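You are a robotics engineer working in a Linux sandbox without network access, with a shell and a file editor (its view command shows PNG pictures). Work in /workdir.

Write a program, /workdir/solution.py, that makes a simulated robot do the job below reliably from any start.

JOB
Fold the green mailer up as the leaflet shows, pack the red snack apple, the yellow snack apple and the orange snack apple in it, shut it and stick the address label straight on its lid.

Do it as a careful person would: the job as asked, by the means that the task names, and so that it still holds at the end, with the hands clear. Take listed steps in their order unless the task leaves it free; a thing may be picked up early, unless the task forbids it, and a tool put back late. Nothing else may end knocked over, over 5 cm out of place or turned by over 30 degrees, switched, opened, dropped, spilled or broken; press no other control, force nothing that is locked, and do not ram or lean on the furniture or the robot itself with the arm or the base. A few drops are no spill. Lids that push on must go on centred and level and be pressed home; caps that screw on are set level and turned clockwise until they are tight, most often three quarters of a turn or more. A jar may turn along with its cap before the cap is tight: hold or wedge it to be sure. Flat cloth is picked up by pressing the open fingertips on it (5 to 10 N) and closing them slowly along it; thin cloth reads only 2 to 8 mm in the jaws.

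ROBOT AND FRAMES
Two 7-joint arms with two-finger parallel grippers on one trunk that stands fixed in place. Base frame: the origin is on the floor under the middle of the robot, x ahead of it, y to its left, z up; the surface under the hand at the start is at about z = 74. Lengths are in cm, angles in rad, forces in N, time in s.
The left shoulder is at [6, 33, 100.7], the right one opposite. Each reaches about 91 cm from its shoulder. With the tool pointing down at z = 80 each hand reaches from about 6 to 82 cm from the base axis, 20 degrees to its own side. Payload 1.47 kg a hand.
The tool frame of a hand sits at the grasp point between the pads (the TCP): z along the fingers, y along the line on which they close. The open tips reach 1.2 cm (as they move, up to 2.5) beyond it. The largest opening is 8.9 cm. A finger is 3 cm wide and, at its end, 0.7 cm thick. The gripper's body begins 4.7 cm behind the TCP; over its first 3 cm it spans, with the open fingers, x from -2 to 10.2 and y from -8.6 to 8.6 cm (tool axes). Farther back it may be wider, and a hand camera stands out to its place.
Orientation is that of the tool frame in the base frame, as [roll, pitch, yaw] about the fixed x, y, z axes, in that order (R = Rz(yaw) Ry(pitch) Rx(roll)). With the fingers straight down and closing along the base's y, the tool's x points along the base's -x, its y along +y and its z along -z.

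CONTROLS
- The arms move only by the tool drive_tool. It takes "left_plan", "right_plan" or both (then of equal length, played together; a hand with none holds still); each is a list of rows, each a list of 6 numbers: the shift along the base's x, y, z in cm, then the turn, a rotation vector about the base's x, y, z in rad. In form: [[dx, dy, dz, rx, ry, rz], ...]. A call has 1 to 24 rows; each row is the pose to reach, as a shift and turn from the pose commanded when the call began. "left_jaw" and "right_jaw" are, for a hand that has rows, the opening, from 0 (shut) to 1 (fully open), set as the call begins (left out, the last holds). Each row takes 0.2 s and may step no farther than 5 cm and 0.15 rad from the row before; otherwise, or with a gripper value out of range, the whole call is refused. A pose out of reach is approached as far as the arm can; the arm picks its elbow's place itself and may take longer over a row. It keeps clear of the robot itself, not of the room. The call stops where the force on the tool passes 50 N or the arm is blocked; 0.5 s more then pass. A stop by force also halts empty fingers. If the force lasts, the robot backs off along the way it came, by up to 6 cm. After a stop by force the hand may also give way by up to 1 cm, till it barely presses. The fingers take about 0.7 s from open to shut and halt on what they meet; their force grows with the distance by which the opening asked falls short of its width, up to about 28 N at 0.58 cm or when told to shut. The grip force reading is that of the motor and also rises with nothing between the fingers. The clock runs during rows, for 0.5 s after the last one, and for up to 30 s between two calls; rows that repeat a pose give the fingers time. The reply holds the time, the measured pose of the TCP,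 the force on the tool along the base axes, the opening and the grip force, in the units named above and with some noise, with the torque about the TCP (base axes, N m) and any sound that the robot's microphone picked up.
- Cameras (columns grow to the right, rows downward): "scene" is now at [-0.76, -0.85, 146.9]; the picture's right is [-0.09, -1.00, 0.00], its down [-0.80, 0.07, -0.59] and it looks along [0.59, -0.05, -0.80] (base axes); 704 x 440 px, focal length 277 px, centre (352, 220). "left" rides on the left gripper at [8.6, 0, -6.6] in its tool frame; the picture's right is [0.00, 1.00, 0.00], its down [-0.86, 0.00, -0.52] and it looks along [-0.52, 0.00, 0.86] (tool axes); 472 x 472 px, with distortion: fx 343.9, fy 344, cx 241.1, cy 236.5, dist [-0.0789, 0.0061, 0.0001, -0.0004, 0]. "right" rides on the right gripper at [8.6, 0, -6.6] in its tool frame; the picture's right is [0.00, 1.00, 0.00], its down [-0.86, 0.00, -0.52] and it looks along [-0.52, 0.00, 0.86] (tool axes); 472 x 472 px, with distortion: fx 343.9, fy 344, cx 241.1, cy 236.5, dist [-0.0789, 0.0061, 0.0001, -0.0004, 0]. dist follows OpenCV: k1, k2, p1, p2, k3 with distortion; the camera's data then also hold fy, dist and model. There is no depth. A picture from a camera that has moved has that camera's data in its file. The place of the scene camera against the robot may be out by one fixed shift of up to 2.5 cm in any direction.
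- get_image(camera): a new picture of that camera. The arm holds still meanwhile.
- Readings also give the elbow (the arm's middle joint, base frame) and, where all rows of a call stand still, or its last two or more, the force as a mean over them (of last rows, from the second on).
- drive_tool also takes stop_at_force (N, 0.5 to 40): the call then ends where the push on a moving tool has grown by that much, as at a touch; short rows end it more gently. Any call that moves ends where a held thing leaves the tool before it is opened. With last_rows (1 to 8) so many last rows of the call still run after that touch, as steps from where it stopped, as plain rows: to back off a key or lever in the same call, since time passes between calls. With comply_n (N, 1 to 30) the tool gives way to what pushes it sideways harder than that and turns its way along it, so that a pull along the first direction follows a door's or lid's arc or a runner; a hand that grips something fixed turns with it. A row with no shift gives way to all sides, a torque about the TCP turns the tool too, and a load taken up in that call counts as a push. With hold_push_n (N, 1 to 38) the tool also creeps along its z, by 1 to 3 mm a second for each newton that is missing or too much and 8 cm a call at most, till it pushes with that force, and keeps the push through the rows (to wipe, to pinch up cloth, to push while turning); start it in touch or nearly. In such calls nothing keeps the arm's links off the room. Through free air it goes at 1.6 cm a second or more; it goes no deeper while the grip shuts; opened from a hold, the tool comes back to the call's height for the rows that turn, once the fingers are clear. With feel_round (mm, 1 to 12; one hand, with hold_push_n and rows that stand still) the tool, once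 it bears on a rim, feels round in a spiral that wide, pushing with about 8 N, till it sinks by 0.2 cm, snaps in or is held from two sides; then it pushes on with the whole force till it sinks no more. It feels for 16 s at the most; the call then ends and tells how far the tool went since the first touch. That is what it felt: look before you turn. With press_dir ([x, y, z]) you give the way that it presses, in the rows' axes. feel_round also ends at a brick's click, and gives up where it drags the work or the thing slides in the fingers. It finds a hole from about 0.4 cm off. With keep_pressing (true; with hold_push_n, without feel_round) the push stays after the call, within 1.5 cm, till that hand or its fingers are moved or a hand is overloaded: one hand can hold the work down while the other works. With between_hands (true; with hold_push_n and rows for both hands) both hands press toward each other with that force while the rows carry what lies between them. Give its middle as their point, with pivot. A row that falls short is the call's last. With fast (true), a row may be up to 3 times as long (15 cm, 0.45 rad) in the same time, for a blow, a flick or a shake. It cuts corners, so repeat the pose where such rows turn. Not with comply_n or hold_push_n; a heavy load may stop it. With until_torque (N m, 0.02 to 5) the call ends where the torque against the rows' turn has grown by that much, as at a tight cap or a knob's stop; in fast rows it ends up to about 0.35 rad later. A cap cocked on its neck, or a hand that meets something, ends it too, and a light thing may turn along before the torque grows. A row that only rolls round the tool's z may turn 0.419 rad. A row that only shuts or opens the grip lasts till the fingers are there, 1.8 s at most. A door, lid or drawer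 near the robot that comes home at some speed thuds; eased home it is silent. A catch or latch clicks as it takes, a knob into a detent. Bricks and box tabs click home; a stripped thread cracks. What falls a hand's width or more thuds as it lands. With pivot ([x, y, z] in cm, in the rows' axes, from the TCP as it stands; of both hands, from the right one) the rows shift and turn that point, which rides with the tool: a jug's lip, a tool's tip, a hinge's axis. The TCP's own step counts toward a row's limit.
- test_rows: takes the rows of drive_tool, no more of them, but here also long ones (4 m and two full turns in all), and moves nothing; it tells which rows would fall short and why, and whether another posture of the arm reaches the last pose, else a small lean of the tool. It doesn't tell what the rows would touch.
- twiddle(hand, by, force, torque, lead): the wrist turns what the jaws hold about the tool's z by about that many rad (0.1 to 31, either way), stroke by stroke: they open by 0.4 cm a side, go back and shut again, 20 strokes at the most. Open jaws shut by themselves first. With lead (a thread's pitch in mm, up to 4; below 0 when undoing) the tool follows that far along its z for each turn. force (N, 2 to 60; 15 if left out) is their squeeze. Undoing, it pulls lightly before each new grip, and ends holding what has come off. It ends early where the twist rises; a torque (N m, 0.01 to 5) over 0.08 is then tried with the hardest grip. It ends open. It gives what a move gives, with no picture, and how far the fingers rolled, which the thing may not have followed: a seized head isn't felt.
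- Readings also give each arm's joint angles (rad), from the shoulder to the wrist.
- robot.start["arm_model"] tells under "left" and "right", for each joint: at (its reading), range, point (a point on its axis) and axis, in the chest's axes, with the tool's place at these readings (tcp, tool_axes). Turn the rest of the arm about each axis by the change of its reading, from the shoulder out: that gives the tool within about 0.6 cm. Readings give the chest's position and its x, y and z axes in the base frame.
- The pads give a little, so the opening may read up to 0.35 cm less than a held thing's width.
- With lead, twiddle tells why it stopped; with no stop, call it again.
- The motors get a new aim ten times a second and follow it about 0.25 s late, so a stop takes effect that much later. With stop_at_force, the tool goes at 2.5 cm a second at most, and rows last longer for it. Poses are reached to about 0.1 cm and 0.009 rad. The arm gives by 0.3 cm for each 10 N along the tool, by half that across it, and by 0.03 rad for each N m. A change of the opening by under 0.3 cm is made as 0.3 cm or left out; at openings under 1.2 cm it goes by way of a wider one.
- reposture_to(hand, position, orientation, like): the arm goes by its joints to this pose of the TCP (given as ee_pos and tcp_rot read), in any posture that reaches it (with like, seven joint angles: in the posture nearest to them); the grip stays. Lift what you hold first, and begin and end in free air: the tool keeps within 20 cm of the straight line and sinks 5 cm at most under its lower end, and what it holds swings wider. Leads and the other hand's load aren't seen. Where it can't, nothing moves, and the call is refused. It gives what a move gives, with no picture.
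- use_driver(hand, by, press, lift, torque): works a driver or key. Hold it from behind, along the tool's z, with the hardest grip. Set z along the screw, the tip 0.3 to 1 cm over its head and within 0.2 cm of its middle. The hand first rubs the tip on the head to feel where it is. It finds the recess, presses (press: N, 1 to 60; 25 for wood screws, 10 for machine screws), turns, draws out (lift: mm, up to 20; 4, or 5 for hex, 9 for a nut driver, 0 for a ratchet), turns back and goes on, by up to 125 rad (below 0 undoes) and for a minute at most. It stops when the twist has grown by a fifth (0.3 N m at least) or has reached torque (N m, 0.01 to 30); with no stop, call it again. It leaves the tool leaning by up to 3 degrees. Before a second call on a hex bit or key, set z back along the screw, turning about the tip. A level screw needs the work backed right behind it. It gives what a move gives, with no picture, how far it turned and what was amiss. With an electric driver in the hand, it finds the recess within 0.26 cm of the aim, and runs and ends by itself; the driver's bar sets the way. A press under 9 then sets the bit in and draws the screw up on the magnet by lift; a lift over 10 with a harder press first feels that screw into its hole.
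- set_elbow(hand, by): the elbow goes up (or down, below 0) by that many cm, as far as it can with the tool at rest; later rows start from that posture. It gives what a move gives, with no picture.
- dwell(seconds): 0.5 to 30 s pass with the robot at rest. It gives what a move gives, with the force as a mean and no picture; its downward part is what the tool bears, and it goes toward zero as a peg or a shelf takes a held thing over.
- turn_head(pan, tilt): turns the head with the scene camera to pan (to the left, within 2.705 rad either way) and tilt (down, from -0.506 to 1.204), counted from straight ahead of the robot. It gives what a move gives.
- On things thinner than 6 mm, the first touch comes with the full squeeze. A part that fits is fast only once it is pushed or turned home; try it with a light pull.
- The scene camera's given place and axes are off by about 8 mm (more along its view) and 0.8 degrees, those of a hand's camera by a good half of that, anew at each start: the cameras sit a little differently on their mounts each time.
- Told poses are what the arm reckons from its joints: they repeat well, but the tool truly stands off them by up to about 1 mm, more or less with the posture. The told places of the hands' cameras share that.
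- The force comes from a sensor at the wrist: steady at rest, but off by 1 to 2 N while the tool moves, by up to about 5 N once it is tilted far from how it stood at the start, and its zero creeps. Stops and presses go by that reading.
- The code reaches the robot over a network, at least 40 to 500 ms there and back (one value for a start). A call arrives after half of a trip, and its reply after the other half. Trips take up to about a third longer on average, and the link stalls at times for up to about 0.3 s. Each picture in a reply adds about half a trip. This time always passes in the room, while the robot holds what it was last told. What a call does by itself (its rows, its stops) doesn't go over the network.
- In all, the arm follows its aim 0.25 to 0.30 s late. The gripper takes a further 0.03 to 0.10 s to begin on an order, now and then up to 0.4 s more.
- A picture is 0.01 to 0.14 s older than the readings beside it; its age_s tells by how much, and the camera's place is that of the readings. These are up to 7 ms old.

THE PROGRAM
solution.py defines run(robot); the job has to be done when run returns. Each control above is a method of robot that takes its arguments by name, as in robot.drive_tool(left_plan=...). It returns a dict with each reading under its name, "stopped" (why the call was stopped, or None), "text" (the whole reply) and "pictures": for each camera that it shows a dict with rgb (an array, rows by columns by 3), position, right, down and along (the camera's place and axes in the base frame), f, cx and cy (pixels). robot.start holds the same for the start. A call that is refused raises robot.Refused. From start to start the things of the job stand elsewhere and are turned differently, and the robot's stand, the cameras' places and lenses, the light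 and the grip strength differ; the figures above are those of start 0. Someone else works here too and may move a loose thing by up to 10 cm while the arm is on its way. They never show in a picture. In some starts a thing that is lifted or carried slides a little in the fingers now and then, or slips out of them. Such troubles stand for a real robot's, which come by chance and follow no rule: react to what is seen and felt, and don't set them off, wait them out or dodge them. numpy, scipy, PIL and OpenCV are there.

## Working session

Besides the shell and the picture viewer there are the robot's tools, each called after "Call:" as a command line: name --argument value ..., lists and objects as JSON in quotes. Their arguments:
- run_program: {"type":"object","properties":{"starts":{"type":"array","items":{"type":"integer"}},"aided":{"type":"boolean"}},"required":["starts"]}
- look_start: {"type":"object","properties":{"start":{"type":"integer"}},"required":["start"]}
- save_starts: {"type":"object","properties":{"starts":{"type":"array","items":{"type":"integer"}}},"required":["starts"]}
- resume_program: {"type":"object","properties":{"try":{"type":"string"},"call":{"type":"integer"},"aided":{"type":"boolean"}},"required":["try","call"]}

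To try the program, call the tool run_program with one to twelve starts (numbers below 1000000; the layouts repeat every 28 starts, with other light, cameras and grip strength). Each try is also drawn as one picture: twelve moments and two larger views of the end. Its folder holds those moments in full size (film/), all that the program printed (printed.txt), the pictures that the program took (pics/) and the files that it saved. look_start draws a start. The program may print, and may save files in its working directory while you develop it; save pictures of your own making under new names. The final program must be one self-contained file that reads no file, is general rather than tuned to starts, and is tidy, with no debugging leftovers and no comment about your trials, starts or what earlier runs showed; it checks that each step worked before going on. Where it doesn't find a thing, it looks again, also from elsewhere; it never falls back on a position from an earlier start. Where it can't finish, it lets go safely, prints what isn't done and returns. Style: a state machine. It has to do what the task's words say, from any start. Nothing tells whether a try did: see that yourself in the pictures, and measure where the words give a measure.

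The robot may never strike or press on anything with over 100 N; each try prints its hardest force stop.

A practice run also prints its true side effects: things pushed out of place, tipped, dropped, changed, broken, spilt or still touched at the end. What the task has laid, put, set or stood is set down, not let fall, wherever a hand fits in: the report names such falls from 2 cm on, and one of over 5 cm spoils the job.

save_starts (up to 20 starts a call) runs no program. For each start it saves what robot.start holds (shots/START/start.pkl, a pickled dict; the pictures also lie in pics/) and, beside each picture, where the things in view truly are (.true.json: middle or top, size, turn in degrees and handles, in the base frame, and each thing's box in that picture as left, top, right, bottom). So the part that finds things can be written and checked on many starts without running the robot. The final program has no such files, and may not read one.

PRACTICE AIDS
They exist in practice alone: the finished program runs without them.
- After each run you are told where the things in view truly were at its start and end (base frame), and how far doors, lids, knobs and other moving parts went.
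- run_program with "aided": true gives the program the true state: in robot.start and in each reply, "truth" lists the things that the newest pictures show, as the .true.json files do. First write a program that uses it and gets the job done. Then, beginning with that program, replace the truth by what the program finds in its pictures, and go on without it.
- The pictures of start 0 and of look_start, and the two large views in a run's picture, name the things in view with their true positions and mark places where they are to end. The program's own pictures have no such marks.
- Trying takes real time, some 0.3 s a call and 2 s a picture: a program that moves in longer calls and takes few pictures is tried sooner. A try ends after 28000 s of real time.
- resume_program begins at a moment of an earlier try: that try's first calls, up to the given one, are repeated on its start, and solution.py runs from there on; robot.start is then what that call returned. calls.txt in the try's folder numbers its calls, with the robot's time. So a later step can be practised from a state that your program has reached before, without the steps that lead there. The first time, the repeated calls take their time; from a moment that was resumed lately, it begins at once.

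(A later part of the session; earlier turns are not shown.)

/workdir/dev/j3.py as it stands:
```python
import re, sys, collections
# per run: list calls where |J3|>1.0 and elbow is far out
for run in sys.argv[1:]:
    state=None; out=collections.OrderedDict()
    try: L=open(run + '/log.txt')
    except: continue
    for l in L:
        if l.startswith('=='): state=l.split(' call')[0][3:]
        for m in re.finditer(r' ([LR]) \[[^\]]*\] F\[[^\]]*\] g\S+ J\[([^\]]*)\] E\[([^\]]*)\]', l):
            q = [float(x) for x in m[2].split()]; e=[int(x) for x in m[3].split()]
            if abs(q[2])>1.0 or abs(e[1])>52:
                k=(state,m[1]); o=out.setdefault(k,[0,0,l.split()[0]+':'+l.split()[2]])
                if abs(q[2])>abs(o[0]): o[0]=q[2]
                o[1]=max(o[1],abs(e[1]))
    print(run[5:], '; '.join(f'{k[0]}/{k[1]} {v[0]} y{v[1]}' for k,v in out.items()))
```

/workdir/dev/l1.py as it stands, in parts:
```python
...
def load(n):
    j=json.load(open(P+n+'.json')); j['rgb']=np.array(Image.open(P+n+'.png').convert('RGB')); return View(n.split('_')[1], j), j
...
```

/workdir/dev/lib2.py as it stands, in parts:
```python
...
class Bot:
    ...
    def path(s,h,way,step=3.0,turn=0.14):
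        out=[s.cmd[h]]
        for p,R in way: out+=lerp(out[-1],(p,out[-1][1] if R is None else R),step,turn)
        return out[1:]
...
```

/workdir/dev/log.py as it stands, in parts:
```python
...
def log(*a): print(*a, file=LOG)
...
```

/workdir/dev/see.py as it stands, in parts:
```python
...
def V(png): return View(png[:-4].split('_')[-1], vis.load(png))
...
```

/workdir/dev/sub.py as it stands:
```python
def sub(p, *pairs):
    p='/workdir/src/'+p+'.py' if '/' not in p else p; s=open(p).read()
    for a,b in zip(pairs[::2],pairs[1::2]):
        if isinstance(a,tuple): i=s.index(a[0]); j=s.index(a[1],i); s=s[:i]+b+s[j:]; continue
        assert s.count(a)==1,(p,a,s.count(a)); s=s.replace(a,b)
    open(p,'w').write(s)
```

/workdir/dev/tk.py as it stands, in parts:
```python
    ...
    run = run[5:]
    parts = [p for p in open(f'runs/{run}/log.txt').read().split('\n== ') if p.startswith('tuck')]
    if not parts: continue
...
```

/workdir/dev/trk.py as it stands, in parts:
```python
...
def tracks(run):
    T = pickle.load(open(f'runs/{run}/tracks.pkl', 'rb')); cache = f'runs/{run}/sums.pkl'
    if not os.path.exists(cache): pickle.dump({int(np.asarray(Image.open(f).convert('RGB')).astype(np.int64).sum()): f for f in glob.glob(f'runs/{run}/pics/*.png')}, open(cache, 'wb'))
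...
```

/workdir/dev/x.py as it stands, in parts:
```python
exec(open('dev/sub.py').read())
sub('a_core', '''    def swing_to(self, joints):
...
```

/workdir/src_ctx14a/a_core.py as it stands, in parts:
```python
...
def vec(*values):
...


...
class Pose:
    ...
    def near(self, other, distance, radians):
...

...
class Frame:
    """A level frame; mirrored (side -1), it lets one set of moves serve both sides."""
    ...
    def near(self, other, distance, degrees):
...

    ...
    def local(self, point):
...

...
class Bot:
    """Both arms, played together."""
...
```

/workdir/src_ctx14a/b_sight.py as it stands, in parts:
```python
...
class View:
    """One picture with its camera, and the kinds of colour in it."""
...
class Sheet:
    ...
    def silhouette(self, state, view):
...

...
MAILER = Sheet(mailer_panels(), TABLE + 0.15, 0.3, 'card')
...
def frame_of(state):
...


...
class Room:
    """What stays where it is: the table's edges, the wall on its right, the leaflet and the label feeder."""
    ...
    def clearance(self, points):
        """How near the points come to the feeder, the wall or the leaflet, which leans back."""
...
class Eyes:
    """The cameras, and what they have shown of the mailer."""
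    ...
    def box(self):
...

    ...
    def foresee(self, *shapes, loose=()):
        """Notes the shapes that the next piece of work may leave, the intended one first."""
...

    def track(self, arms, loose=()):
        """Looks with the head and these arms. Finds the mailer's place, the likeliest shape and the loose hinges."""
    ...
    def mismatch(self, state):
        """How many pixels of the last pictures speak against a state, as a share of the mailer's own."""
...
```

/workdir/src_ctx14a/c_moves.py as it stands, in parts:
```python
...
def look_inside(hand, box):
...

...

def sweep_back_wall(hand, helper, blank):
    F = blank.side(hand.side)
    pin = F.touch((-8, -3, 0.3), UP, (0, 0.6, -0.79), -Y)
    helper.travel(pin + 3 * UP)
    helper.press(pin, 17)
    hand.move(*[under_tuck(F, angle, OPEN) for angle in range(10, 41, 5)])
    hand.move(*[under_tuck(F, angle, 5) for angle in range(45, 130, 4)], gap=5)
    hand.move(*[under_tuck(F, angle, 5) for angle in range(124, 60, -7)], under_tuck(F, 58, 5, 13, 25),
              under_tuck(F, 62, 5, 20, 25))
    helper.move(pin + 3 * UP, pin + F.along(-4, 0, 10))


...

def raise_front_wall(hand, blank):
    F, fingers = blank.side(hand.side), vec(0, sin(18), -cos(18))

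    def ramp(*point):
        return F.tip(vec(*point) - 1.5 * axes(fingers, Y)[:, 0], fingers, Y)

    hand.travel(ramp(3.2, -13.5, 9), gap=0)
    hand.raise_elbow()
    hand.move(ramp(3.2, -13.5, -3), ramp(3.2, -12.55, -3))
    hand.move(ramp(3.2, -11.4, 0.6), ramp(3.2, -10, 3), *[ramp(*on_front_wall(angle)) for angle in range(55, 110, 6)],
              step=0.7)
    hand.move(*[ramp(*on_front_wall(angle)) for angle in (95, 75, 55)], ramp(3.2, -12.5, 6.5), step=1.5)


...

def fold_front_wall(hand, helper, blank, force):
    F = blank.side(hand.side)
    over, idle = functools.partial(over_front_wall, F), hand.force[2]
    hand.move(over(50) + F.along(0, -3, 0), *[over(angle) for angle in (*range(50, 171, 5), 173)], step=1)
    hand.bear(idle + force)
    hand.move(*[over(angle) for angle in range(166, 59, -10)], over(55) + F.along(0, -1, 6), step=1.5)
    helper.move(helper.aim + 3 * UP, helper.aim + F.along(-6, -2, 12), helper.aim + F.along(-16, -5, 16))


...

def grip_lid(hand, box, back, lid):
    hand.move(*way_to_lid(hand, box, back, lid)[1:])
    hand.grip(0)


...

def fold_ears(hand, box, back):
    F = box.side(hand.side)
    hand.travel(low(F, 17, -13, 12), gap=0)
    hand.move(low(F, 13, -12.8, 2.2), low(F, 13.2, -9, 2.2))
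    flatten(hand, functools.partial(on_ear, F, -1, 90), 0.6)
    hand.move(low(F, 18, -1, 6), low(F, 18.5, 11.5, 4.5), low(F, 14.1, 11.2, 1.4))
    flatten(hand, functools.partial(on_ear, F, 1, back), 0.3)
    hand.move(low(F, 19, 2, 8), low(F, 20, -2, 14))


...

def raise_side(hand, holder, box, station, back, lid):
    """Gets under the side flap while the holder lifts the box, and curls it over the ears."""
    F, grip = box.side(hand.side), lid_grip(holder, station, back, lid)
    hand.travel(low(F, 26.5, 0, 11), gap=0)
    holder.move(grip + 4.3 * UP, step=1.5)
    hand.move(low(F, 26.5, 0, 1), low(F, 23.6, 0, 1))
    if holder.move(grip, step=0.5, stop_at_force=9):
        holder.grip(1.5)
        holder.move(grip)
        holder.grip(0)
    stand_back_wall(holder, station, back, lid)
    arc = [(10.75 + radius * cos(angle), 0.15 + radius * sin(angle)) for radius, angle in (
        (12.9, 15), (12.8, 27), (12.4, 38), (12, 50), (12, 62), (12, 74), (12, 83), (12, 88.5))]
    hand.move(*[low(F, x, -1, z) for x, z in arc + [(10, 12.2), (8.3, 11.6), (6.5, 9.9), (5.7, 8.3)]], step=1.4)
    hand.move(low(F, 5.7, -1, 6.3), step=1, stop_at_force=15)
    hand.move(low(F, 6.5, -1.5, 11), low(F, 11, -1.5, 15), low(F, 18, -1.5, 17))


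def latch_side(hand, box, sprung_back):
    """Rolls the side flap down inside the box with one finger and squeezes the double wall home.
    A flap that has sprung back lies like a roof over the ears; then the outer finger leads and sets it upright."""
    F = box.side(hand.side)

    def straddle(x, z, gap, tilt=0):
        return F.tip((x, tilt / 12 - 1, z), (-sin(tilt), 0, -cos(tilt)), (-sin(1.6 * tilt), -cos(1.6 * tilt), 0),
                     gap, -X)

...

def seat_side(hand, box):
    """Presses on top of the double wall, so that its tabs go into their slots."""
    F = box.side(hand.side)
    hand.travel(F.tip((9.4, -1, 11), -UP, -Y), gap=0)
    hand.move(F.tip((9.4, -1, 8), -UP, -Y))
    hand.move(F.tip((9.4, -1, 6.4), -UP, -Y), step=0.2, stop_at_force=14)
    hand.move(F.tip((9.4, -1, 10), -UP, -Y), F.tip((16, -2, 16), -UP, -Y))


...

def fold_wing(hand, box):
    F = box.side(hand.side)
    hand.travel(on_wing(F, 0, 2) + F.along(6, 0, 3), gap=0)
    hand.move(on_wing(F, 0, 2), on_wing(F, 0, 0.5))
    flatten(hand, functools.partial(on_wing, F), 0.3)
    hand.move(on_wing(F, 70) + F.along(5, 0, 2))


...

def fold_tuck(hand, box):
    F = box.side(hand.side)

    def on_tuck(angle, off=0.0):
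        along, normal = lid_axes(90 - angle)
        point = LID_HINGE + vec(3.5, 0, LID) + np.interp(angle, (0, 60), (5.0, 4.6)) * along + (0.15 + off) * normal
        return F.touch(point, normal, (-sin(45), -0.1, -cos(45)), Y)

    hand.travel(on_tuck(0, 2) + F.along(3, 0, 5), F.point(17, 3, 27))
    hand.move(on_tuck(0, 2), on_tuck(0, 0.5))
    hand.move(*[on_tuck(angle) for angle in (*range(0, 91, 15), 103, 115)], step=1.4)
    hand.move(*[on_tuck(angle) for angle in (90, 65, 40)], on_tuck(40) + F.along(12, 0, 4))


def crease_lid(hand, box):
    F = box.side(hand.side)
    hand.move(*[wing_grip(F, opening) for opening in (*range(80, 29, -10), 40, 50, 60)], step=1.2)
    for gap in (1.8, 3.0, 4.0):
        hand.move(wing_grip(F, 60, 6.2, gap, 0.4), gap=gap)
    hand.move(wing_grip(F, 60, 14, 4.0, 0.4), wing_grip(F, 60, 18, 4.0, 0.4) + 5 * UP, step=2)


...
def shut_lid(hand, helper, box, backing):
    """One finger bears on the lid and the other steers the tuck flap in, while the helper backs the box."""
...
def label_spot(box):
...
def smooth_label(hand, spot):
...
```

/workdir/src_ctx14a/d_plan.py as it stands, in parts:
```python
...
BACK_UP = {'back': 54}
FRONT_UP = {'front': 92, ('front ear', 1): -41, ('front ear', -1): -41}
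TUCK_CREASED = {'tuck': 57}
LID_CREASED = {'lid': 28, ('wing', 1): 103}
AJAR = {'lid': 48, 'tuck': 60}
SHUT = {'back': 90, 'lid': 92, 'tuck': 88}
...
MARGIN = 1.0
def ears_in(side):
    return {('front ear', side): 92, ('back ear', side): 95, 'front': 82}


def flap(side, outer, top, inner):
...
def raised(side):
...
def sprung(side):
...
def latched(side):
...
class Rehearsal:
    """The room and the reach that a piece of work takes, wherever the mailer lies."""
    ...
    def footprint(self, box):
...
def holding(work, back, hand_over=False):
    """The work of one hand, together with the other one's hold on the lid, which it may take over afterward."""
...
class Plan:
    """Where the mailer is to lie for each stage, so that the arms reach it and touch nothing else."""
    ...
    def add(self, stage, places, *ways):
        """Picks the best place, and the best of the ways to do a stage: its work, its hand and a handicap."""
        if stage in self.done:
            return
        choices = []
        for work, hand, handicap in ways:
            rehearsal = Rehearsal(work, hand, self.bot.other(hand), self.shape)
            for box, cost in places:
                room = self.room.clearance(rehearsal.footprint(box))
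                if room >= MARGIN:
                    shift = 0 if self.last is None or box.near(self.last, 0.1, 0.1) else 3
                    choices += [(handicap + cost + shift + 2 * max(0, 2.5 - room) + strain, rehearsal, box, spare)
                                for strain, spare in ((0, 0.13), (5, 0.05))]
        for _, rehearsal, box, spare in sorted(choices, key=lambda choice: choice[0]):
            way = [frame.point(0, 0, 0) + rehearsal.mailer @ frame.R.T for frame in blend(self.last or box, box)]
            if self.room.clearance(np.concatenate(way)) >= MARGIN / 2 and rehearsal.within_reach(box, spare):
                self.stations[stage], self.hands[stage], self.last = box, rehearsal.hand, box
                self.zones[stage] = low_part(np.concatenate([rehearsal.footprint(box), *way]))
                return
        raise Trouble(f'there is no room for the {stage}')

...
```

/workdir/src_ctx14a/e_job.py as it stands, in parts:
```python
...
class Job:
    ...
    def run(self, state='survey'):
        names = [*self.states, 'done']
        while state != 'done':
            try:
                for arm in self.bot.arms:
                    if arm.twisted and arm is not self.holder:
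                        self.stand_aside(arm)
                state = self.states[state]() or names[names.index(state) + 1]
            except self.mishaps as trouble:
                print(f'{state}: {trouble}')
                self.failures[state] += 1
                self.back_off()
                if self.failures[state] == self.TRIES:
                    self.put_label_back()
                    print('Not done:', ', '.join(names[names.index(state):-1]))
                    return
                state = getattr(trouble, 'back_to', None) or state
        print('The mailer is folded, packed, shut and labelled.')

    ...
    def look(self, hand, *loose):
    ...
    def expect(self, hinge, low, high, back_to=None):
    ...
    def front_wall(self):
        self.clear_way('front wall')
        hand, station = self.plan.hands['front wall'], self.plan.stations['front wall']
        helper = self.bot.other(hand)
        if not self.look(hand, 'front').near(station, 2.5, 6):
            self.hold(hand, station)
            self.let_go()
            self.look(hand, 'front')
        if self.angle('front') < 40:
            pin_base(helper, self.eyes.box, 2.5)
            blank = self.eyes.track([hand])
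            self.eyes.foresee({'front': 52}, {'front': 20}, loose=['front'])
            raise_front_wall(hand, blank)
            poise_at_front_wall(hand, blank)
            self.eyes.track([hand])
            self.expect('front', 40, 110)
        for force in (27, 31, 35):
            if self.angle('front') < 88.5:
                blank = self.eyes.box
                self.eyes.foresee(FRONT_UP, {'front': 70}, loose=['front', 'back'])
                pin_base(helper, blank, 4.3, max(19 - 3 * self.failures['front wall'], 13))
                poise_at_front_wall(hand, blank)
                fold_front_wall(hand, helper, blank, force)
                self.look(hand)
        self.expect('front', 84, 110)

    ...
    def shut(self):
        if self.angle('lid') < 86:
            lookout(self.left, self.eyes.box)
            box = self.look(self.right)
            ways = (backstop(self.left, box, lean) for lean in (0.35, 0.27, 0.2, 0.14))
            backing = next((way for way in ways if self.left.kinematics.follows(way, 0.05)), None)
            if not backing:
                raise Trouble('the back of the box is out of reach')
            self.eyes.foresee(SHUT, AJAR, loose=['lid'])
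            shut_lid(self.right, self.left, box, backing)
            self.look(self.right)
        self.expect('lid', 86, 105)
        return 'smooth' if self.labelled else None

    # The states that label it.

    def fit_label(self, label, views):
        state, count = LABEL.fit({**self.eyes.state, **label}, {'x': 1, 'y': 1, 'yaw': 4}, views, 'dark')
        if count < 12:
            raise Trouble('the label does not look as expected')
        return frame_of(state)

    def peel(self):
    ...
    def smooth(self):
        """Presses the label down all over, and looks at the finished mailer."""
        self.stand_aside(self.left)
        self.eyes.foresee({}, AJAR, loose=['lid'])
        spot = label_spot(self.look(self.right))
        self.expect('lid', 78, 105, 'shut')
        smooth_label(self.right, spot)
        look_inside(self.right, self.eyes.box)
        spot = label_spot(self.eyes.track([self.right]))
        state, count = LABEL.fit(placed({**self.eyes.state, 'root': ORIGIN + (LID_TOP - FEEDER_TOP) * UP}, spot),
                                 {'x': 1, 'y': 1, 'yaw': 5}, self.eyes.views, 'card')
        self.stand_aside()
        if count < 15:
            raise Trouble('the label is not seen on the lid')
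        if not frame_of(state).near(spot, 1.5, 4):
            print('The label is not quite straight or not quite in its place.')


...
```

```bash
cd /workdir; cat > dev/plan1.py <<'E'
# plan1.py snapfile n : planner on perturbed rooms
import sys, pickle, base64, zlib, time
SRC=sys.argv[3] if len(sys.argv)>3 else 'src'
exec(''.join(open(f'{SRC}/{n}.py').read() for n in ('a_core', 'b_sight', 'c_moves', 'd_plan', 'e_job')))
S=pickle.loads(zlib.decompress(base64.b64decode(open(sys.argv[1]).read())))
st=pickle.load(open('shots/18/start.pkl','rb')); st['arm_model']=S['model']
class R: start=st; Refused=KeyError
bot=Bot(R,None); rng=np.random.default_rng(1)
for i in range(int(sys.argv[2])):
    r=Room.__new__(Room); vars(r).update(S['room']); k=(i>0)
    d=rng.normal(size=5)*vec(.5,.5,1.5,.3,.7)*k
    r.feeder=Frame(*(np.array(S['feeder'])+d[:3])); r.line=r.line+vec(0,d[3]); r.right+=d[4]; sh=Room.POINTS.shape[:2]
    m=np.unpackbits(S['leaflet'])[:sh[0]*sh[1]].reshape(sh); r.to_leaflet=Room.CELL*(cv2.distanceTransform(1-m,cv2.DIST_L2,5)-cv2.distanceTransform(m,cv2.DIST_L2,5))+Room.BLUR
    t=time.time()
    try:
        p=Plan(bot,r); b=p.stations['left ears']
        reh=Rehearsal(holding(ear_work,54,False),bot.left,bot.right,{**BACK_UP,**FRONT_UP,**ears_in(1)})
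        print(d.round(1),f'room {r.clearance(reh.footprint(b)):.2f}',' '.join(f"({b.x:.0f},{b.y:.0f},{b.yaw})" for b in p.stations.values()),f'{time.time()-t:.0f}s')
    except Trouble as e: print(d.round(1),e)
E
cp -r src /tmp/src_old
cat > /tmp/ed.py <<'E'
exec(open('dev/sub.py').read())
sub('d_plan', """                if room >= MARGIN:
                    shift = 0 if self.last is None or box.near(self.last, 0.1, 0.1) else 3
                    choices += [(handicap + cost + shift + 2 * max(0, 2.5 - room) + strain, rehearsal, box, spare)
""", """                if room > 0:
                    shift = 0 if self.last is None or box.near(self.last, 0.1, 0.1) else 3
                    cramped = max(0, 2.5 - room) * (2 if room >= MARGIN else 100)
                    choices += [(handicap + cost + shift + cramped + strain, rehearsal, box, spare)
""")
E
python3 /tmp/ed.py
(python3 dev/plan1.py runs/067_start186/snap_105_slide.txt 8 /tmp/src_old > /tmp/p0.txt 2>&1 & python3 dev/plan1.py runs/067_start186/snap_105_slide.txt 8 src > /tmp/p1.txt 2>&1; wait); cat /tmp/p0.txt; echo; cat /tmp/p1.txt
```

```text
[ 0.  0.  0. -0.  0.] room 1.03 (40,-22,-90) (40,-22,-90) (42,-24,-90) (39,-28,-90) (54,-24,-110) (48,-16,-90) (51,-10,-100) (51,-10,-100) (48,-10,-90) (45,-18,-100) 13s
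[ 0.2 -0.3  0.9  0.1  0.2] there is no room for the left ears
[ 0.   0.3 -1.1 -0.  -0.3] room 1.15 (40,-22,-90) (40,-22,-90) (42,-24,-90) (39,-28,-90) (54,-24,-110) (48,-16,-90) (51,-10,-100) (51,-10,-100) (48,-10,-90) (48,-12,-100) 19s
[ 0.3  0.  -0.4 -0.2 -0.2] room 1.68 (40,-22,-90) (40,-22,-90) (42,-24,-90) (39,-30,-90) (54,-24,-110) (48,-16,-90) (51,-10,-100) (51,-10,-100) (48,-10,-90) (48,-12,-100) 20s
[ 0.  -0.1  1.9  0.3 -1.9] room 1.80 (40,-22,-90) (40,-22,-90) (42,-24,-90) (45,-28,-100) (54,-24,-110) (48,-16,-90) (51,-10,-100) (51,-10,-100) (48,-10,-90) (45,-18,-100) 14s
[-0.9 -0.1 -0.6  0.1  0.2] room 1.17 (40,-22,-90) (40,-22,-90) (42,-24,-90) (48,-26,-100) (54,-24,-110) (48,-16,-90) (51,-10,-100) (51,-10,-100) (48,-10,-90) (45,-18,-100) 12s
[ 1.1 -0.6 -0.6  0.6  0.5] there is no room for the left ears
[ 0.3 -0.3 -2.5  0.1  0.1] there is no room for the left ears

[ 0.  0.  0. -0.  0.] room 1.03 (40,-22,-90) (40,-22,-90) (42,-24,-90) (39,-28,-90) (54,-24,-110) (48,-16,-90) (51,-10,-100) (51,-10,-100) (48,-10,-90) (45,-18,-100) 13s
[ 0.2 -0.3  0.9  0.1  0.2] room 0.84 (40,-22,-90) (40,-22,-90) (42,-24,-90) (39,-28,-90) (54,-24,-110) (48,-16,-90) (51,-10,-100) (51,-10,-100) (48,-10,-90) (45,-18,-100) 14s
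[ 0.   0.3 -1.1 -0.  -0.3] room 1.15 (40,-22,-90) (40,-22,-90) (42,-24,-90) (39,-28,-90) (54,-24,-110) (48,-16,-90) (51,-10,-100) (51,-10,-100) (48,-10,-90) (48,-12,-100) 20s
[ 0.3  0.  -0.4 -0.2 -0.2] room 1.68 (40,-22,-90) (40,-22,-90) (42,-24,-90) (39,-30,-90) (54,-24,-110) (48,-16,-90) (51,-10,-100) (51,-10,-100) (48,-10,-90) (48,-12,-100) 21s
[ 0.  -0.1  1.9  0.3 -1.9] room 1.80 (40,-22,-90) (40,-22,-90) (42,-24,-90) (45,-28,-100) (54,-24,-110) (48,-16,-90) (51,-10,-100) (51,-10,-100) (48,-10,-90) (45,-18,-100) 14s
[-0.9 -0.1 -0.6  0.1  0.2] room 1.17 (40,-22,-90) (40,-22,-90) (42,-24,-90) (48,-26,-100) (54,-24,-110) (48,-16,-90) (51,-10,-100) (51,-10,-100) (48,-10,-90) (45,-18,-100) 12s
[ 1.1 -0.6 -0.6  0.6  0.5] room 0.50 (41,-22,-90) (41,-22,-90) (42,-24,-90) (40,-28,-90) (54,-24,-110) (48,-18,-90) (51,-10,-100) (51,-10,-100) (48,-10,-90) (48,-12,-100) 22s
[ 0.3 -0.3 -2.5  0.1  0.1] room 0.64 (40,-22,-90) (40,-22,-90) (42,-24,-90) (48,-26,-100) (54,-24,-110) (48,-18,-90) (51,-10,-100) (51,-10,-100) (48,-10,-90) (48,-12,-100) 22s
```

```bash
cd /workdir; cat > /tmp/ed.py <<'E'
exec(open('dev/sub.py').read())
sub('e_job', """            shut_lid(self.right, self.left, box, backing)
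            self.look(self.right)
        self.expect('lid', 86, 105)
        return 'smooth' if self.labelled else None
""", """            shut_lid(self.right, self.left, box, backing)
        self.check_lid()
        return 'smooth' if self.labelled else None

    def check_lid(self):
        \"\"\"Sees that the lid stays shut. One that stands ajar shows best from right above.\"\"\"
        self.eyes.state.update(AJAR)
        self.eyes.foresee(SHUT, loose=['lid'])
        look_inside(self.right, self.eyes.box)
        box = self.eyes.track([self.right])
        self.expect('lid', 86, 105, 'shut')
        return box
""")
sub('e_job', """        self.eyes.foresee({}, AJAR, loose=['lid'])
        spot = label_spot(self.look(self.right))
        self.expect('lid', 78, 105, 'shut')
        smooth_label(self.right, spot)
        look_inside(self.right, self.eyes.box)
        spot = label_spot(self.eyes.track([self.right]))
""", """        smooth_label(self.right, label_spot(self.check_lid()))
        spot = label_spot(self.check_lid())
""")
sub('e_job', "max(19 - 3 * self.failures['front wall'], 13)", "max(17 - 2 * self.failures['front wall'], 13)")
E
python3 /tmp/ed.py
cat > dev/sh3.py <<'E'
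exec(open('/workdir/dev/trk.py').read())
exec(open('src/c_moves.py').read()); exec(open('src/d_plan.py').read())
rng=np.random.default_rng(0)
for run in sys.argv[1:]:
    run=run.split('/')[-1]
    if not os.path.exists(f'runs/{run}/tracks.pkl'): continue
    T=tracks(run); t=T[max(T)]
    if t['after']['lid']<80 or None in t['files']: continue
    e=Eyes.__new__(Eyes); vs={f[:-4].split('_')[-1]:V(f) for f in t['files']}; e.view=lambda c: vs[c]
    class A: name='right'
    out=[]
    for k in range(2):
        e.state=dict(t['before']); e.shapes=[]; e.loose=[]
        for key,s in (('x',.5),('y',.5),('yaw',1.5)): e.state[key]+=k*s*rng.normal()
        e.state.update(AJAR); e.foresee(SHUT,loose=['lid']); b=e.track([A]); p=frame_of(t['before'])
        out.append(f"lid {e.state['lid']:.0f} d {p.local(b.origin)[:2].round(1)} {b.yaw-p.yaw:.1f}")
    print(run,*out,sep=' | ')
E
python3 dev/sh3.py runs/067_* runs/060_* runs/053_* runs/051_* 2>&1 | tail -50
```

```text
067_start169 | lid 91 d [-0.1  0.1] 0.0 | lid 92 d [-0.1  0.1] 0.0
067_start170 | lid 90 d [-0.1 -0. ] -0.0 | lid 91 d [-0.1 -0. ] -0.0
067_start173 | lid 88 d [-0.1  0. ] -0.2 | lid 89 d [-0.1  0. ] -0.2
067_start176 | lid 90 d [-0.2  0. ] -0.1 | lid 90 d [-0.2  0. ] -0.1
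067_start177 | lid 90 d [-0. -0.] -0.1 | lid 90 d [-0. -0.] -0.1
067_start180 | lid 91 d [-0.1 -0. ] -0.4 | lid 90 d [-0.1 -0. ] -0.3
067_start181 | lid 91 d [-0.1 -0. ] -0.1 | lid 91 d [-0.1 -0. ] -0.1
067_start186 | lid 90 d [-0.1  0.1] -0.1 | lid 91 d [-0.1  0.1] -0.1
067_start188 | lid 92 d [-0.1  0. ] -0.1 | lid 90 d [-0.1  0. ] -0.1
067_start190 | lid 91 d [-0.1 -0.1] -0.2 | lid 91 d [-0.1 -0.1] -0.2
067_start191 | lid 91 d [-0.1 -0. ] -0.0 | lid 92 d [-0.1 -0. ] -0.0
060_start102 | lid 91 d [ 0. -0.] -0.0 | lid 92 d [ 0. -0.] -0.0
060_start57 | lid 90 d [-0.1 -0. ] -0.3 | lid 90 d [-0.1 -0. ] -0.3
060_start62 | lid 90 d [-0.1 -0.1] -0.4 | lid 90 d [-0.1 -0.1] -0.4
060_start63 | lid 90 d [-0.1  0.1] -0.1 | lid 88 d [-0.1  0.1] -0.1
060_start64 | lid 91 d [-0.1  0. ] -0.1 | lid 91 d [-0.1  0. ] -0.1
060_start70 | lid 89 d [-0.1  0. ] -0.1 | lid 89 d [-0.1  0. ] -0.1
060_start71 | lid 88 d [-0.2  0. ] -0.3 | lid 88 d [-0.1  0. ] -0.3
060_start75 | lid 90 d [-0.2 -0. ] -0.1 | lid 90 d [-0.2 -0. ] -0.1
060_start79 | lid 89 d [-0.  0.] -0.0 | lid 89 d [-0.  0.] -0.1
060_start80 | lid 90 d [-0.1  0. ] -0.4 | lid 89 d [-0.1  0. ] -0.4
053_start28 | lid 90 d [-0.1  0. ] -0.2 | lid 89 d [-0.1  0. ] -0.2
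053_start29 | lid 90 d [-0.1 -0.1] 0.1 | lid 89 d [-0.1 -0.1] 0.1
053_start31 | lid 91 d [-0.  0.] -0.3 | lid 91 d [-0.  0.] -0.3
053_start38 | lid 88 d [ 0. -0.] -0.3 | lid 88 d [ 0. -0.] -0.4
053_start40 | lid 89 d [-0.1 -0. ] -0.3 | lid 89 d [-0.1 -0. ] -0.3
053_start42 | lid 91 d [-0.1 -0. ] -0.2 | lid 91 d [-0.1 -0. ] -0.2
053_start51 | lid 88 d [-0.1  0. ] -0.3 | lid 87 d [-0.1  0. ] -0.3
053_start55 | lid 90 d [-0.1  0. ] -0.2 | lid 91 d [-0.1  0. ] -0.2
051_start32 | lid 90 d [-0.2  0. ] -0.5 | lid 90 d [-0.2  0. ] -0.5
051_start33 | lid 91 d [-0.  -0.1] -0.3 | lid 91 d [-0.  -0.1] -0.3
051_start39 | lid 91 d [-0.1  0. ] -0.1 | lid 91 d [-0.1  0. ] -0.1
051_start41 | lid 87 d [ 0.1 -0. ] -0.2 | lid 87 d [ 0.1 -0. ] -0.2
051_start44 | lid 91 d [-0.1  0. ] -0.3 | lid 90 d [-0.1  0. ] -0.3
051_start45 | lid 90 d [-0. -0.] -0.2 | lid 90 d [-0. -0.] -0.2
051_start46 | lid 90 d [-0.2  0. ] 0.1 | lid 90 d [-0.2  0. ] 0.1
051_start48 | lid 90 d [ 0. -0.] -0.3 | lid 89 d [ 0. -0.] -0.3
051_start49 | lid 92 d [-0.1 -0. ] -0.2 | lid 92 d [-0.1 -0. ] -0.2
051_start50 | lid 90 d [-0. -0.] -0.1 | lid 91 d [-0. -0.] -0.1
051_start53 | lid 91 d [-0.1  0. ] -0.1 | lid 91 d [-0.1  0. ] -0.1
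051_start54 | lid 91 d [-0.1  0.1] -0.1 | lid 91 d [-0.1  0.1] -0.1
```

```bash
cd /workdir; cat > /tmp/ed.py <<'E'
exec(open('dev/sub.py').read())
sub('e_job', """        self.eyes.foresee(SHUT, loose=['lid'])
""", """        self.eyes.foresee(SHUT)
""")
E
python3 /tmp/ed.py
cat > dev/sh3.py <<'E'
exec(open('/workdir/dev/trk.py').read())
exec(open('src/c_moves.py').read()); exec(open('src/d_plan.py').read())
rng=np.random.default_rng(0)
for run in sys.argv[1:]:
    run=run.split('/')[-1]
    if not os.path.exists(f'runs/{run}/tracks.pkl'): continue
    T=tracks(run); t=T[max(T)]
    if t['after']['lid']<80 or None in t['files']: continue
    e=Eyes.__new__(Eyes); e.view=lambda c: vs[c]
    class A: name='right'
    out=[]
    for lid in (None,45,58,68):
        vs={}
        for f in t['files']:
            c=f[:-4].split('_')[-1]; p=vis.load(f); v=View(c,p)
            if lid:
                rgb=p['rgb'].copy(); col=np.median(rgb[v.card],axis=0)
                m=MAILER.silhouette({**t['before'],**AJAR,'lid':lid},v)&((rgb.max(axis=2)>45)|v.card)
                rgb[m]=col; v=View(c,{**p,'rgb':rgb})
            vs[c]=v
        e.state=dict(t['before']); e.shapes=[]; e.loose=[]
        for key,s in (('x',.5),('y',.5),('yaw',1.5)): e.state[key]+=s*rng.normal()
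        e.state.update(AJAR); e.foresee(SHUT); b=e.track([A]); p=frame_of(t['before'])
        out.append(f"{lid}->{e.state['lid']:.0f} {p.local(b.origin)[:2].round(1)} {b.yaw-p.yaw:.1f}")
    print(run,*out,sep=' | ')
E
python3 dev/sh3.py runs/067_* runs/060_* 2>&1 | tail -50; python3 dev/j3.py runs/067_*
```

```text
067_start169 | None->92 [-0.1  0.1] 0.0 | 45->48 [ 0. -0.] -0.1 | 58->48 [ 0. -0.] -0.1 | 68->48 [ 0. -0.] -0.1
067_start170 | None->92 [-0.1 -0. ] 0.0 | 45->48 [ 0. -0.] -0.1 | 58->48 [ 0. -0.] -0.1 | 68->48 [ 0. -0.] -0.1
067_start173 | None->92 [-0.1  0. ] -0.2 | 45->48 [0. 0.] -0.1 | 58->48 [0. 0.] -0.1 | 68->48 [0. 0.] -0.0
067_start176 | None->92 [-0.2  0. ] -0.1 | 45->48 [ 0. -0.] -0.2 | 58->48 [ 0. -0.] -0.1 | 68->48 [ 0. -0.] -0.1
067_start177 | None->92 [-0. -0.] -0.1 | 45->48 [-0. -0.] -0.2 | 58->48 [ 0. -0.] -0.1 | 68->48 [-0. -0.] -0.2
067_start180 | None->92 [-0.1 -0. ] -0.4 | 45->48 [ 0. -0.] -0.1 | 58->48 [ 0. -0.] -0.1 | 68->48 [ 0. -0.] -0.1
067_start181 | None->92 [-0.1  0. ] -0.1 | 45->48 [ 0. -0.] -0.1 | 58->48 [ 0. -0.] -0.1 | 68->48 [ 0. -0.] -0.1
067_start186 | None->92 [-0.1  0.1] -0.1 | 45->48 [0. 0.] -0.2 | 58->48 [0. 0.] -0.2 | 68->48 [0. 0.] -0.2
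067_start188 | None->92 [-0.1  0. ] -0.2 | 45->48 [ 0. -0.] -0.1 | 58->48 [ 0. -0.] -0.0 | 68->48 [ 0. -0.] -0.1
067_start190 | None->92 [-0.1 -0.1] -0.2 | 45->48 [ 0. -0.] -0.1 | 58->48 [ 0. -0.] -0.1 | 68->48 [ 0.  -0.1] -0.2
067_start191 | None->92 [-0.1 -0. ] -0.0 | 45->48 [ 0. -0.] -0.1 | 58->48 [ 0. -0.] -0.1 | 68->48 [ 0.  -0.1] -0.1
060_start102 | None->92 [ 0. -0.] -0.0 | 45->48 [0.1 0. ] -0.1 | 58->48 [0.1 0. ] -0.1 | 68->48 [ 0.1 -0. ] -0.0
060_start57 | None->92 [-0.1 -0. ] -0.3 | 45->48 [-0. -0.] -0.2 | 58->48 [ 0. -0.] -0.1 | 68->48 [-0.  -0.1] -0.1
060_start62 | None->92 [-0.1 -0.1] -0.3 | 45->48 [ 0. -0.] -0.1 | 58->48 [ 0. -0.] -0.1 | 68->48 [-0.  -0.1] -0.2
060_start63 | None->92 [-0.1  0.1] -0.1 | 45->48 [0. 0.] -0.1 | 58->48 [0. 0.] -0.1 | 68->48 [0. 0.] -0.1
060_start64 | None->92 [-0.1  0. ] -0.1 | 45->48 [ 0. -0.] -0.2 | 58->48 [ 0. -0.] -0.1 | 68->48 [ 0. -0.] -0.1
060_start70 | None->92 [-0.1  0. ] -0.1 | 45->48 [ 0. -0.] -0.1 | 58->48 [ 0. -0.] -0.1 | 68->48 [ 0. -0.] -0.1
060_start71 | None->92 [-0.1  0. ] -0.2 | 45->48 [ 0. -0.] -0.2 | 58->48 [ 0. -0.] -0.2 | 68->48 [ 0. -0.] -0.2
060_start75 | None->92 [-0.2 -0. ] -0.1 | 45->48 [-0. -0.] -0.2 | 58->48 [ 0. -0.] -0.1 | 68->48 [-0.  -0.1] -0.2
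060_start79 | None->92 [-0.  0.] -0.1 | 45->48 [ 0. -0.] -0.0 | 58->48 [ 0. -0.] 0.0 | 68->48 [ 0. -0.] 0.0
060_start80 | None->92 [-0.1  0. ] -0.4 | 45->48 [ 0. -0.] -0.1 | 58->48 [ 0. -0.] -0.2 | 68->48 [ 0. -0.] -0.2
067_start169 slide/R -1.9 y49; left latch/L 1.3 y34; right flap/L 1.3 y50; right flap/R 2.0 y18; right latch/L 1.3 y50; right latch/R 2.2 y41; place/L 1.3 y50; pack/R -2.0 y44
067_start170 right flap/L 1.3 y49; right latch/L 1.3 y49; right latch/R 1.1 y26; place/L 1.2 y49; place/R 1.1 y24; pack/R 1.7 y21
067_start173 right ears/R 1.3 y41; left ears/R 1.1 y49; right flap/L 1.3 y49; right flap/R 1.2 y41; right latch/L 1.3 y49; right latch/R 1.3 y22; place/L 1.2 y49; place/R 1.3 y13; pack/R 1.5 y52; stick/L 1.1 y33
067_start176 back wall/R 1.3 y39; right flap/R 2.1 y27; right latch/R 1.3 y34; place/R 1.3 y7; pack/R 1.4 y32
067_start177 back wall/R 1.2 y42; right ears/R 1.2 y24; left ears/R 1.2 y48
067_start180 right flap/L 1.2 y46; right flap/R 1.9 y16; right latch/L 1.2 y46; right latch/R 2.3 y38; place/L 1.1 y46; place/R 1.1 y24; pack/R 1.8 y58; stick/L 2.1 y56
067_start181 slide/R -2.1 y47; left flap/R 1.3 y49; left latch/R 1.3 y49; right flap/R 2.1 y49; right latch/R 1.3 y24; place/R 1.3 y11; pack/R 1.5 y10
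067_start183 slide/R -1.1 y25; back wall/R 1.3 y48; right flap/R 2.0 y20; right latch/R 1.4 y36; place/R 1.3 y6; pack/R 1.4 y40; shut/L 2.5 y52
067_start186 slide/R -1.2 y39; slide/L -0.7 y55; back wall/R 1.7 y62; front wall/R 2.0 y45; left ears/L 2.2 y32; left latch/L 1.7 y43; right flap/L 1.5 y51; right flap/R 2.0 y26; right latch/L 1.3 y46; right latch/R 1.2 y16; place/L 2.6 y53; place/R 1.1 y19; pack/L 2.6 y49; pack/R 1.3 y16
067_start188 slide/R -1.1 y54; back wall/R 1.2 y48; front wall/R 1.9 y18; right ears/R 1.3 y25; left ears/R 1.1 y49; right flap/L 1.2 y46; right flap/R 1.1 y26; right latch/L 1.1 y46; right latch/R 1.3 y26; place/L 1.1 y45; place/R 1.3 y15; pack/R 1.5 y12
067_start190 left latch/L 1.1 y33; right flap/L 1.3 y48; right flap/R 2.0 y20; right latch/L 1.2 y48; right latch/R 1.3 y29; place/L 1.2 y48; place/R 1.3 y8; pack/R -2.1 y48
067_start191 slide/R -2.2 y51; back wall/R 1.5 y47; left flap/R 1.3 y56; left latch/R 1.3 y56; left latch/L 1.1 y32; right flap/R 2.1 y55; right flap/L 1.3 y49; right latch/L 1.3 y49; right latch/R 1.3 y20; place/L 1.2 y49; place/R 1.3 y13; pack/R -2.1 y51
```

```bash
cd /workdir; cat > dev/marg.py <<'E'
exec(open('/workdir/dev/trk.py').read())
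exec(open('src/c_moves.py').read()); exec(open('src/d_plan.py').read())
def shapes_for(state, ops):
    side = 1 if 'right' in state else -1
    if 'sweep_back_wall' in ops: return 'back',[BACK_UP, {'back': 25}], ['back']
    if 'fold_front_wall' in ops: return 'front2',[FRONT_UP, {'front': 70}], ['front','back']
    if 'raise_front_wall' in ops: return 'front1',[{'front': 52}, {'front': 20}], ['front']
    if 'fold_ears' in ops:
        d=ears_in(side); return f'ears{side}',[d,{**d,('front ear',side):-41},{**d,('back ear',side):0}],['front']
    if 'raise_side' in ops: return f'flap{side}',[{**raised(side), 'back': 88, 'lid': 3}, {**flap(side, 30, 0, 0), 'back': 88, 'lid': 3}],[('outer',side),('inner',side)]
    if 'latch_side' in ops: return f'latch{side}',[latched(side), sprung(side)],['front']
    if 'seat_side' in ops: return f'seat{side}',[{}, sprung(side)],[]
    if 'fold_wing' in ops: return f'wing{side}',[{('wing',side):95},{('wing',side):45}],[]
    if 'fold_tuck' in ops: return 'tuck',[TUCK_CREASED,{'tuck':30}],['tuck']
    if 'crease_lid' in ops: return 'crease',[LID_CREASED],['lid']
    if state=='place' and 'stand_aside' in ops and 'grip_lid' not in ops: return 'place',[{},sprung(1),sprung(-1)],['back']
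    if 'shut_lid' in ops: return 'shut',[SHUT,AJAR],['lid']
for run in sys.argv[1:]:
    run=run.split('/')[-1]; T=tracks(run); ops=''; state=''
    for l in open(f'runs/{run}/log.txt'):
        if l.startswith('== '): state=l[3:l.index(' call')]; ops=''
        elif l.startswith('TROUBLE'): ops='';state='x'
        elif l.startswith('SEE'):
            c=int(l.split()[1]); r=state!='x' and shapes_for(state,ops); ops=''
            if not r or c not in T or None in T[c]['files']: continue
            name,shapes,loose=r; t=T[c]; e=Eyes.__new__(Eyes); vs={f[:-4].split('_')[-1]:V(f) for f in t['files']}; e.view=lambda c: vs[c]
            arms=[type('A',(),{'name':n}) for n in vs if n!='scene']; mm=[]
            for sh in shapes+([{}] if shapes[0] else []):
                e.state=dict(t['before']); e.shapes=[sh]; e.loose=loose
                try: e.track(arms)
                except Trouble: mm.append((9,'')); continue
                mm.append((e.mismatch(e.state),','.join(f'{e.state[k]:.0f}' for k in loose)))
            print(name,run,c,*[f'{m-mm[0][0]:.3f}[{a}]' for m,a in mm],flush=True)
        else: ops+=l[:70]
E
(python3 dev/marg.py runs/067_* > /tmp/g0.txt 2>&1 & python3 dev/marg.py runs/060_* > /tmp/g1.txt 2>&1; wait)
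cat /tmp/g0.txt /tmp/g1.txt | python3 -c "
import sys,collections
D=collections.defaultdict(list)
for l in sys.stdin:
    p=l.split()
    try: D[p[0]].append((min(float(x.split('[')[0]) for x in p[4:]),l.strip()))
    except Exception: print('??',l.strip()[:100])
for k,v in D.items():
    v.sort(); print(k,len(v),'median',v[len(v)//2][0]); [print('    ',x[1]) for x in v[:3]]
"
```

```text
back 24 median -0.0
     back 060_start71 106 0.000[55] -0.001[55] 0.056[41]
     back 060_start75 71 0.000[54] -0.001[54] 0.076[40]
     back 060_start102 133 0.000[54] -0.000[54] 0.097[38]
front1 24 median 0.094
     front1 060_start71 126 0.000[50] 0.006[49] 0.080[1]
     front1 067_start169 89 0.000[49] 0.015[47] 0.087[0]
     front1 060_start63 88 0.000[49] 0.030[47] 0.100[17]
front2 26 median 0.036
     front2 060_start65 131 0.000[95,50] 0.001[95,50] -0.001[96,50]
     front2 060_start80 105 0.000[94,49] 0.000[94,49] 0.000[94,49]
     front2 067_start177 107 0.000[91,51] 0.032[69,51] 0.028[60,51]
ears1 23 median 0.048
     ears1 067_start177 158 0.000[76] 0.012[77] 0.090[77] 0.101[77]
     ears1 067_start183 175 0.000[76] 0.013[76] 0.088[76] 0.100[76]
     ears1 060_start71 167 0.000[79] 0.014[79] 0.085[79] 0.100[81]
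ears-1 23 median 0.054
     ears-1 067_start186 388 0.000[80] 0.005[80] 0.095[80] 0.101[81]
     ears-1 060_start102 221 0.000[77] 0.007[79] 0.094[77] 0.102[80]
     ears-1 067_start177 186 0.000[74] 0.010[76] 0.089[75] 0.098[77]
flap-1 24 median 0.107
     flap-1 060_start58 198 0.000[] 0.000[] -8.826[11,-20]
     flap-1 067_start183 229 0.000[49,-2] 0.084[50,10] 1.198[-17,-18]
     flap-1 060_start102 249 0.000[49,-2] 0.090[53,5] 1.002[-17,-18]
latch-1 23 median 0.154
     latch-1 067_start177 244 0.000[85] 0.122[81] 0.223[86]
     latch-1 060_start57 217 0.000[89] 0.126[87] 0.234[91]
     latch-1 067_start169 238 0.000[88] 0.126[89] 0.235[87]
seat-1 23 median 0.131
     seat-1 067_start191 263 0.000[] 0.094[]
     seat-1 067_start177 253 0.000[] 0.100[]
     seat-1 060_start63 234 0.000[] 0.115[]
flap1 23 median 0.118
     flap1 067_start177 295 0.000[49,-1] 0.097[53,4] 0.668[-17,-18]
     flap1 060_start57 254 0.000[48,-2] 0.102[49,18] 0.557[-18,-18]
     flap1 067_start191 305 0.000[49,1] 0.102[50,11] 0.599[-17,-18]
latch1 23 median 0.172
     latch1 060_start80 343 0.000[89] 0.134[91] 0.233[89]
     latch1 067_start191 335 0.000[90] 0.141[91] 0.212[89]
     latch1 067_start169 306 0.000[90] 0.148[94] 0.235[88]
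seat1 25 median 0.174
     seat1 067_start169 315 0.000[] 0.125[]
     seat1 067_start180 303 0.000[] 0.133[]
     seat1 060_start70 305 0.000[] 0.148[]
place 25 median 0.096
     place 067_start186 543 0.000[89] 0.141[89] 0.044[89]
     place 067_start186 533 0.000[90] 0.157[90] 0.048[90]
     place 060_start70 325 0.000[89] 0.161[89] 0.083[89]
wing1 23 median 0.061
     wing1 060_start102 490 0.000[] 0.043[] 0.418[]
     wing1 060_start70 409 0.000[] 0.054[] 0.423[]
     wing1 060_start80 448 0.000[] 0.054[] 0.418[]
wing-1 23 median 0.057
     wing-1 067_start180 428 0.000[] 0.036[] 0.442[]
     wing-1 067_start183 455 0.000[] 0.045[] 0.412[]
     wing-1 060_start102 515 0.000[] 0.051[] 0.406[]
tuck 28 median 0.001
     tuck 060_start58 471 0.000[58] -0.014[36] -0.007[36]
     tuck 060_start58 633 0.000[36] -0.001[36] 0.002[35]
     tuck 060_start70 444 0.000[56] -0.001[46] 0.178[18]
crease 22 median -0.001
     crease 060_start71 476 0.000[31] -0.006[31]
     crease 060_start64 458 0.000[31] -0.004[31]
     crease 067_start176 471 0.000[29] -0.002[29]
shut 29 median 0.045
     shut 067_start183 500 0.000[88] -0.012[56] -0.008[56]
     shut 067_start183 562 0.000[88] -0.011[57] -0.009[57]
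     shut 067_start183 697 0.000[88] -0.009[57] -0.009[57]
```

```bash
cd /workdir; grep -h "^tuck\|^crease" /tmp/g0.txt; grep -h "^ears" /tmp/g0.txt /tmp/g1.txt | awk '{print $5}' | cut -d[ -f1 | sort -n | tr '\n' ' '; echo; grep -h "^shut" /tmp/g0.txt /tmp/g1.txt | awk '{print $5}' | cut -d[ -f1 | sort -n | tr '\n' ' '; echo; grep -h "^front2" /tmp/g0.txt /tmp/g1.txt | cut -c1-90 | head -30
```

```text
tuck 067_start169 452 0.000[57] 0.010[45] 0.227[18]
crease 067_start169 463 0.000[27] 0.001[27]
tuck 067_start170 458 0.000[57] 0.001[47] 0.241[18]
crease 067_start170 469 0.000[29] -0.001[29]
tuck 067_start173 451 0.000[56] -0.001[46] 0.150[18]
crease 067_start173 462 0.000[28] -0.000[28]
tuck 067_start176 460 0.000[58] 0.001[47] 0.226[18]
crease 067_start176 471 0.000[29] -0.002[29]
tuck 067_start177 465 0.000[57] 0.001[46] 0.235[18]
crease 067_start177 476 0.000[28] -0.002[28]
tuck 067_start180 438 0.000[55] -0.001[45] 0.220[18]
crease 067_start180 449 0.000[27] 0.001[27]
tuck 067_start181 440 0.000[45] 0.000[45] 0.202[18]
crease 067_start181 451 0.000[27] 0.000[27]
tuck 067_start183 465 0.000[57] 0.001[47] 0.235[18]
crease 067_start183 476 0.000[29] 0.000[29]
tuck 067_start186 677 0.000[56] -0.001[46] 0.188[18]
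crease 067_start186 688 0.000[28] -0.001[28]
tuck 067_start188 455 0.000[53] 0.004[48] 0.229[18]
crease 067_start188 466 0.000[28] -0.002[28]
tuck 067_start190 453 0.000[53] 0.001[46] 0.247[18]
crease 067_start190 464 0.000[27] 0.001[27]
tuck 067_start191 478 0.000[55] -0.001[46] 0.212[18]
crease 067_start191 490 0.000[28] -0.001[28]
0.005 0.007 0.010 0.012 0.013 0.013 0.014 0.014 0.035 0.037 0.038 0.039 0.041 0.042 0.042 0.047 0.048 0.048 0.048 0.049 0.050 0.051 0.051 0.052 0.052 0.053 0.053 0.053 0.053 0.054 0.054 0.055 0.056 0.056 0.056 0.056 0.056 0.057 0.057 0.057 0.058 0.058 0.058 0.059 0.061 0.063 
-0.012 -0.011 -0.009 -0.007 -0.007 -0.006 -0.004 -0.003 0.027 0.041 0.042 0.042 0.046 0.049 0.049 0.051 0.051 0.052 0.053 0.058 0.068 0.071 0.076 0.077 0.080 0.086 0.127 0.142 0.142 
front2 067_start169 131 0.000[91,50] 0.040[79,51] 0.040[78,51]
front2 067_start170 102 0.000[89,51] 0.033[69,51] 0.033[69,51]
front2 067_start173 104 0.000[92,52] 0.033[65,52] 0.032[65,52]
front2 067_start176 133 0.000[93,50] 0.036[62,50] 0.036[62,51]
front2 067_start177 107 0.000[91,51] 0.032[69,51] 0.028[60,51]
front2 067_start180 90 0.000[90,53] 0.036[65,52] 0.036[64,52]
front2 067_start181 121 0.000[90,51] 0.034[69,51] 0.031[61,51]
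front2 067_start183 150 0.000[94,52] 0.037[68,52] 0.033[59,52]
front2 067_start186 333 0.000[96,51] 0.038[67,51] 0.038[64,52]
front2 067_start188 117 0.000[91,51] 0.041[67,51] 0.041[67,51]
front2 067_start190 88 0.000[94,53] 0.043[67,53] 0.043[67,53]
front2 067_start191 145 0.000[92,51] 0.035[70,51] 0.035[69,51]
front2 060_start102 170 0.000[93,51] 0.033[65,51] 0.033[65,51]
front2 060_start57 108 0.000[95,50] 0.036[62,50] 0.036[62,50]
front2 060_start58 104 0.000[90,53] 0.038[68,53] 0.038[68,53]
front2 060_start62 108 0.000[90,49] 0.047[69,49] 0.047[69,49]
front2 060_start63 104 0.000[90,51] 0.032[65,51] 0.032[65,51]
front2 060_start64 129 0.000[93,52] 0.048[68,52] 0.045[62,52]
front2 060_start65 110 0.000[88,51] 0.039[69,51] 0.033[58,51]
front2 060_start65 131 0.000[95,50] 0.001[95,50] -0.001[96,50]
front2 060_start70 91 0.000[97,52] 0.059[65,52] 0.058[64,52]
front2 060_start71 144 0.000[90,50] 0.037[70,50] 0.033[59,50]
front2 060_start75 109 0.000[91,51] 0.037[63,51] 0.037[63,51]
front2 060_start79 107 0.000[93,51] 0.041[61,51] 0.040[61,51]
front2 060_start80 90 0.000[88,49] 0.033[68,49] 0.033[68,49]
front2 060_start80 105 0.000[94,49] 0.000[94,49] 0.000[94,49]
```

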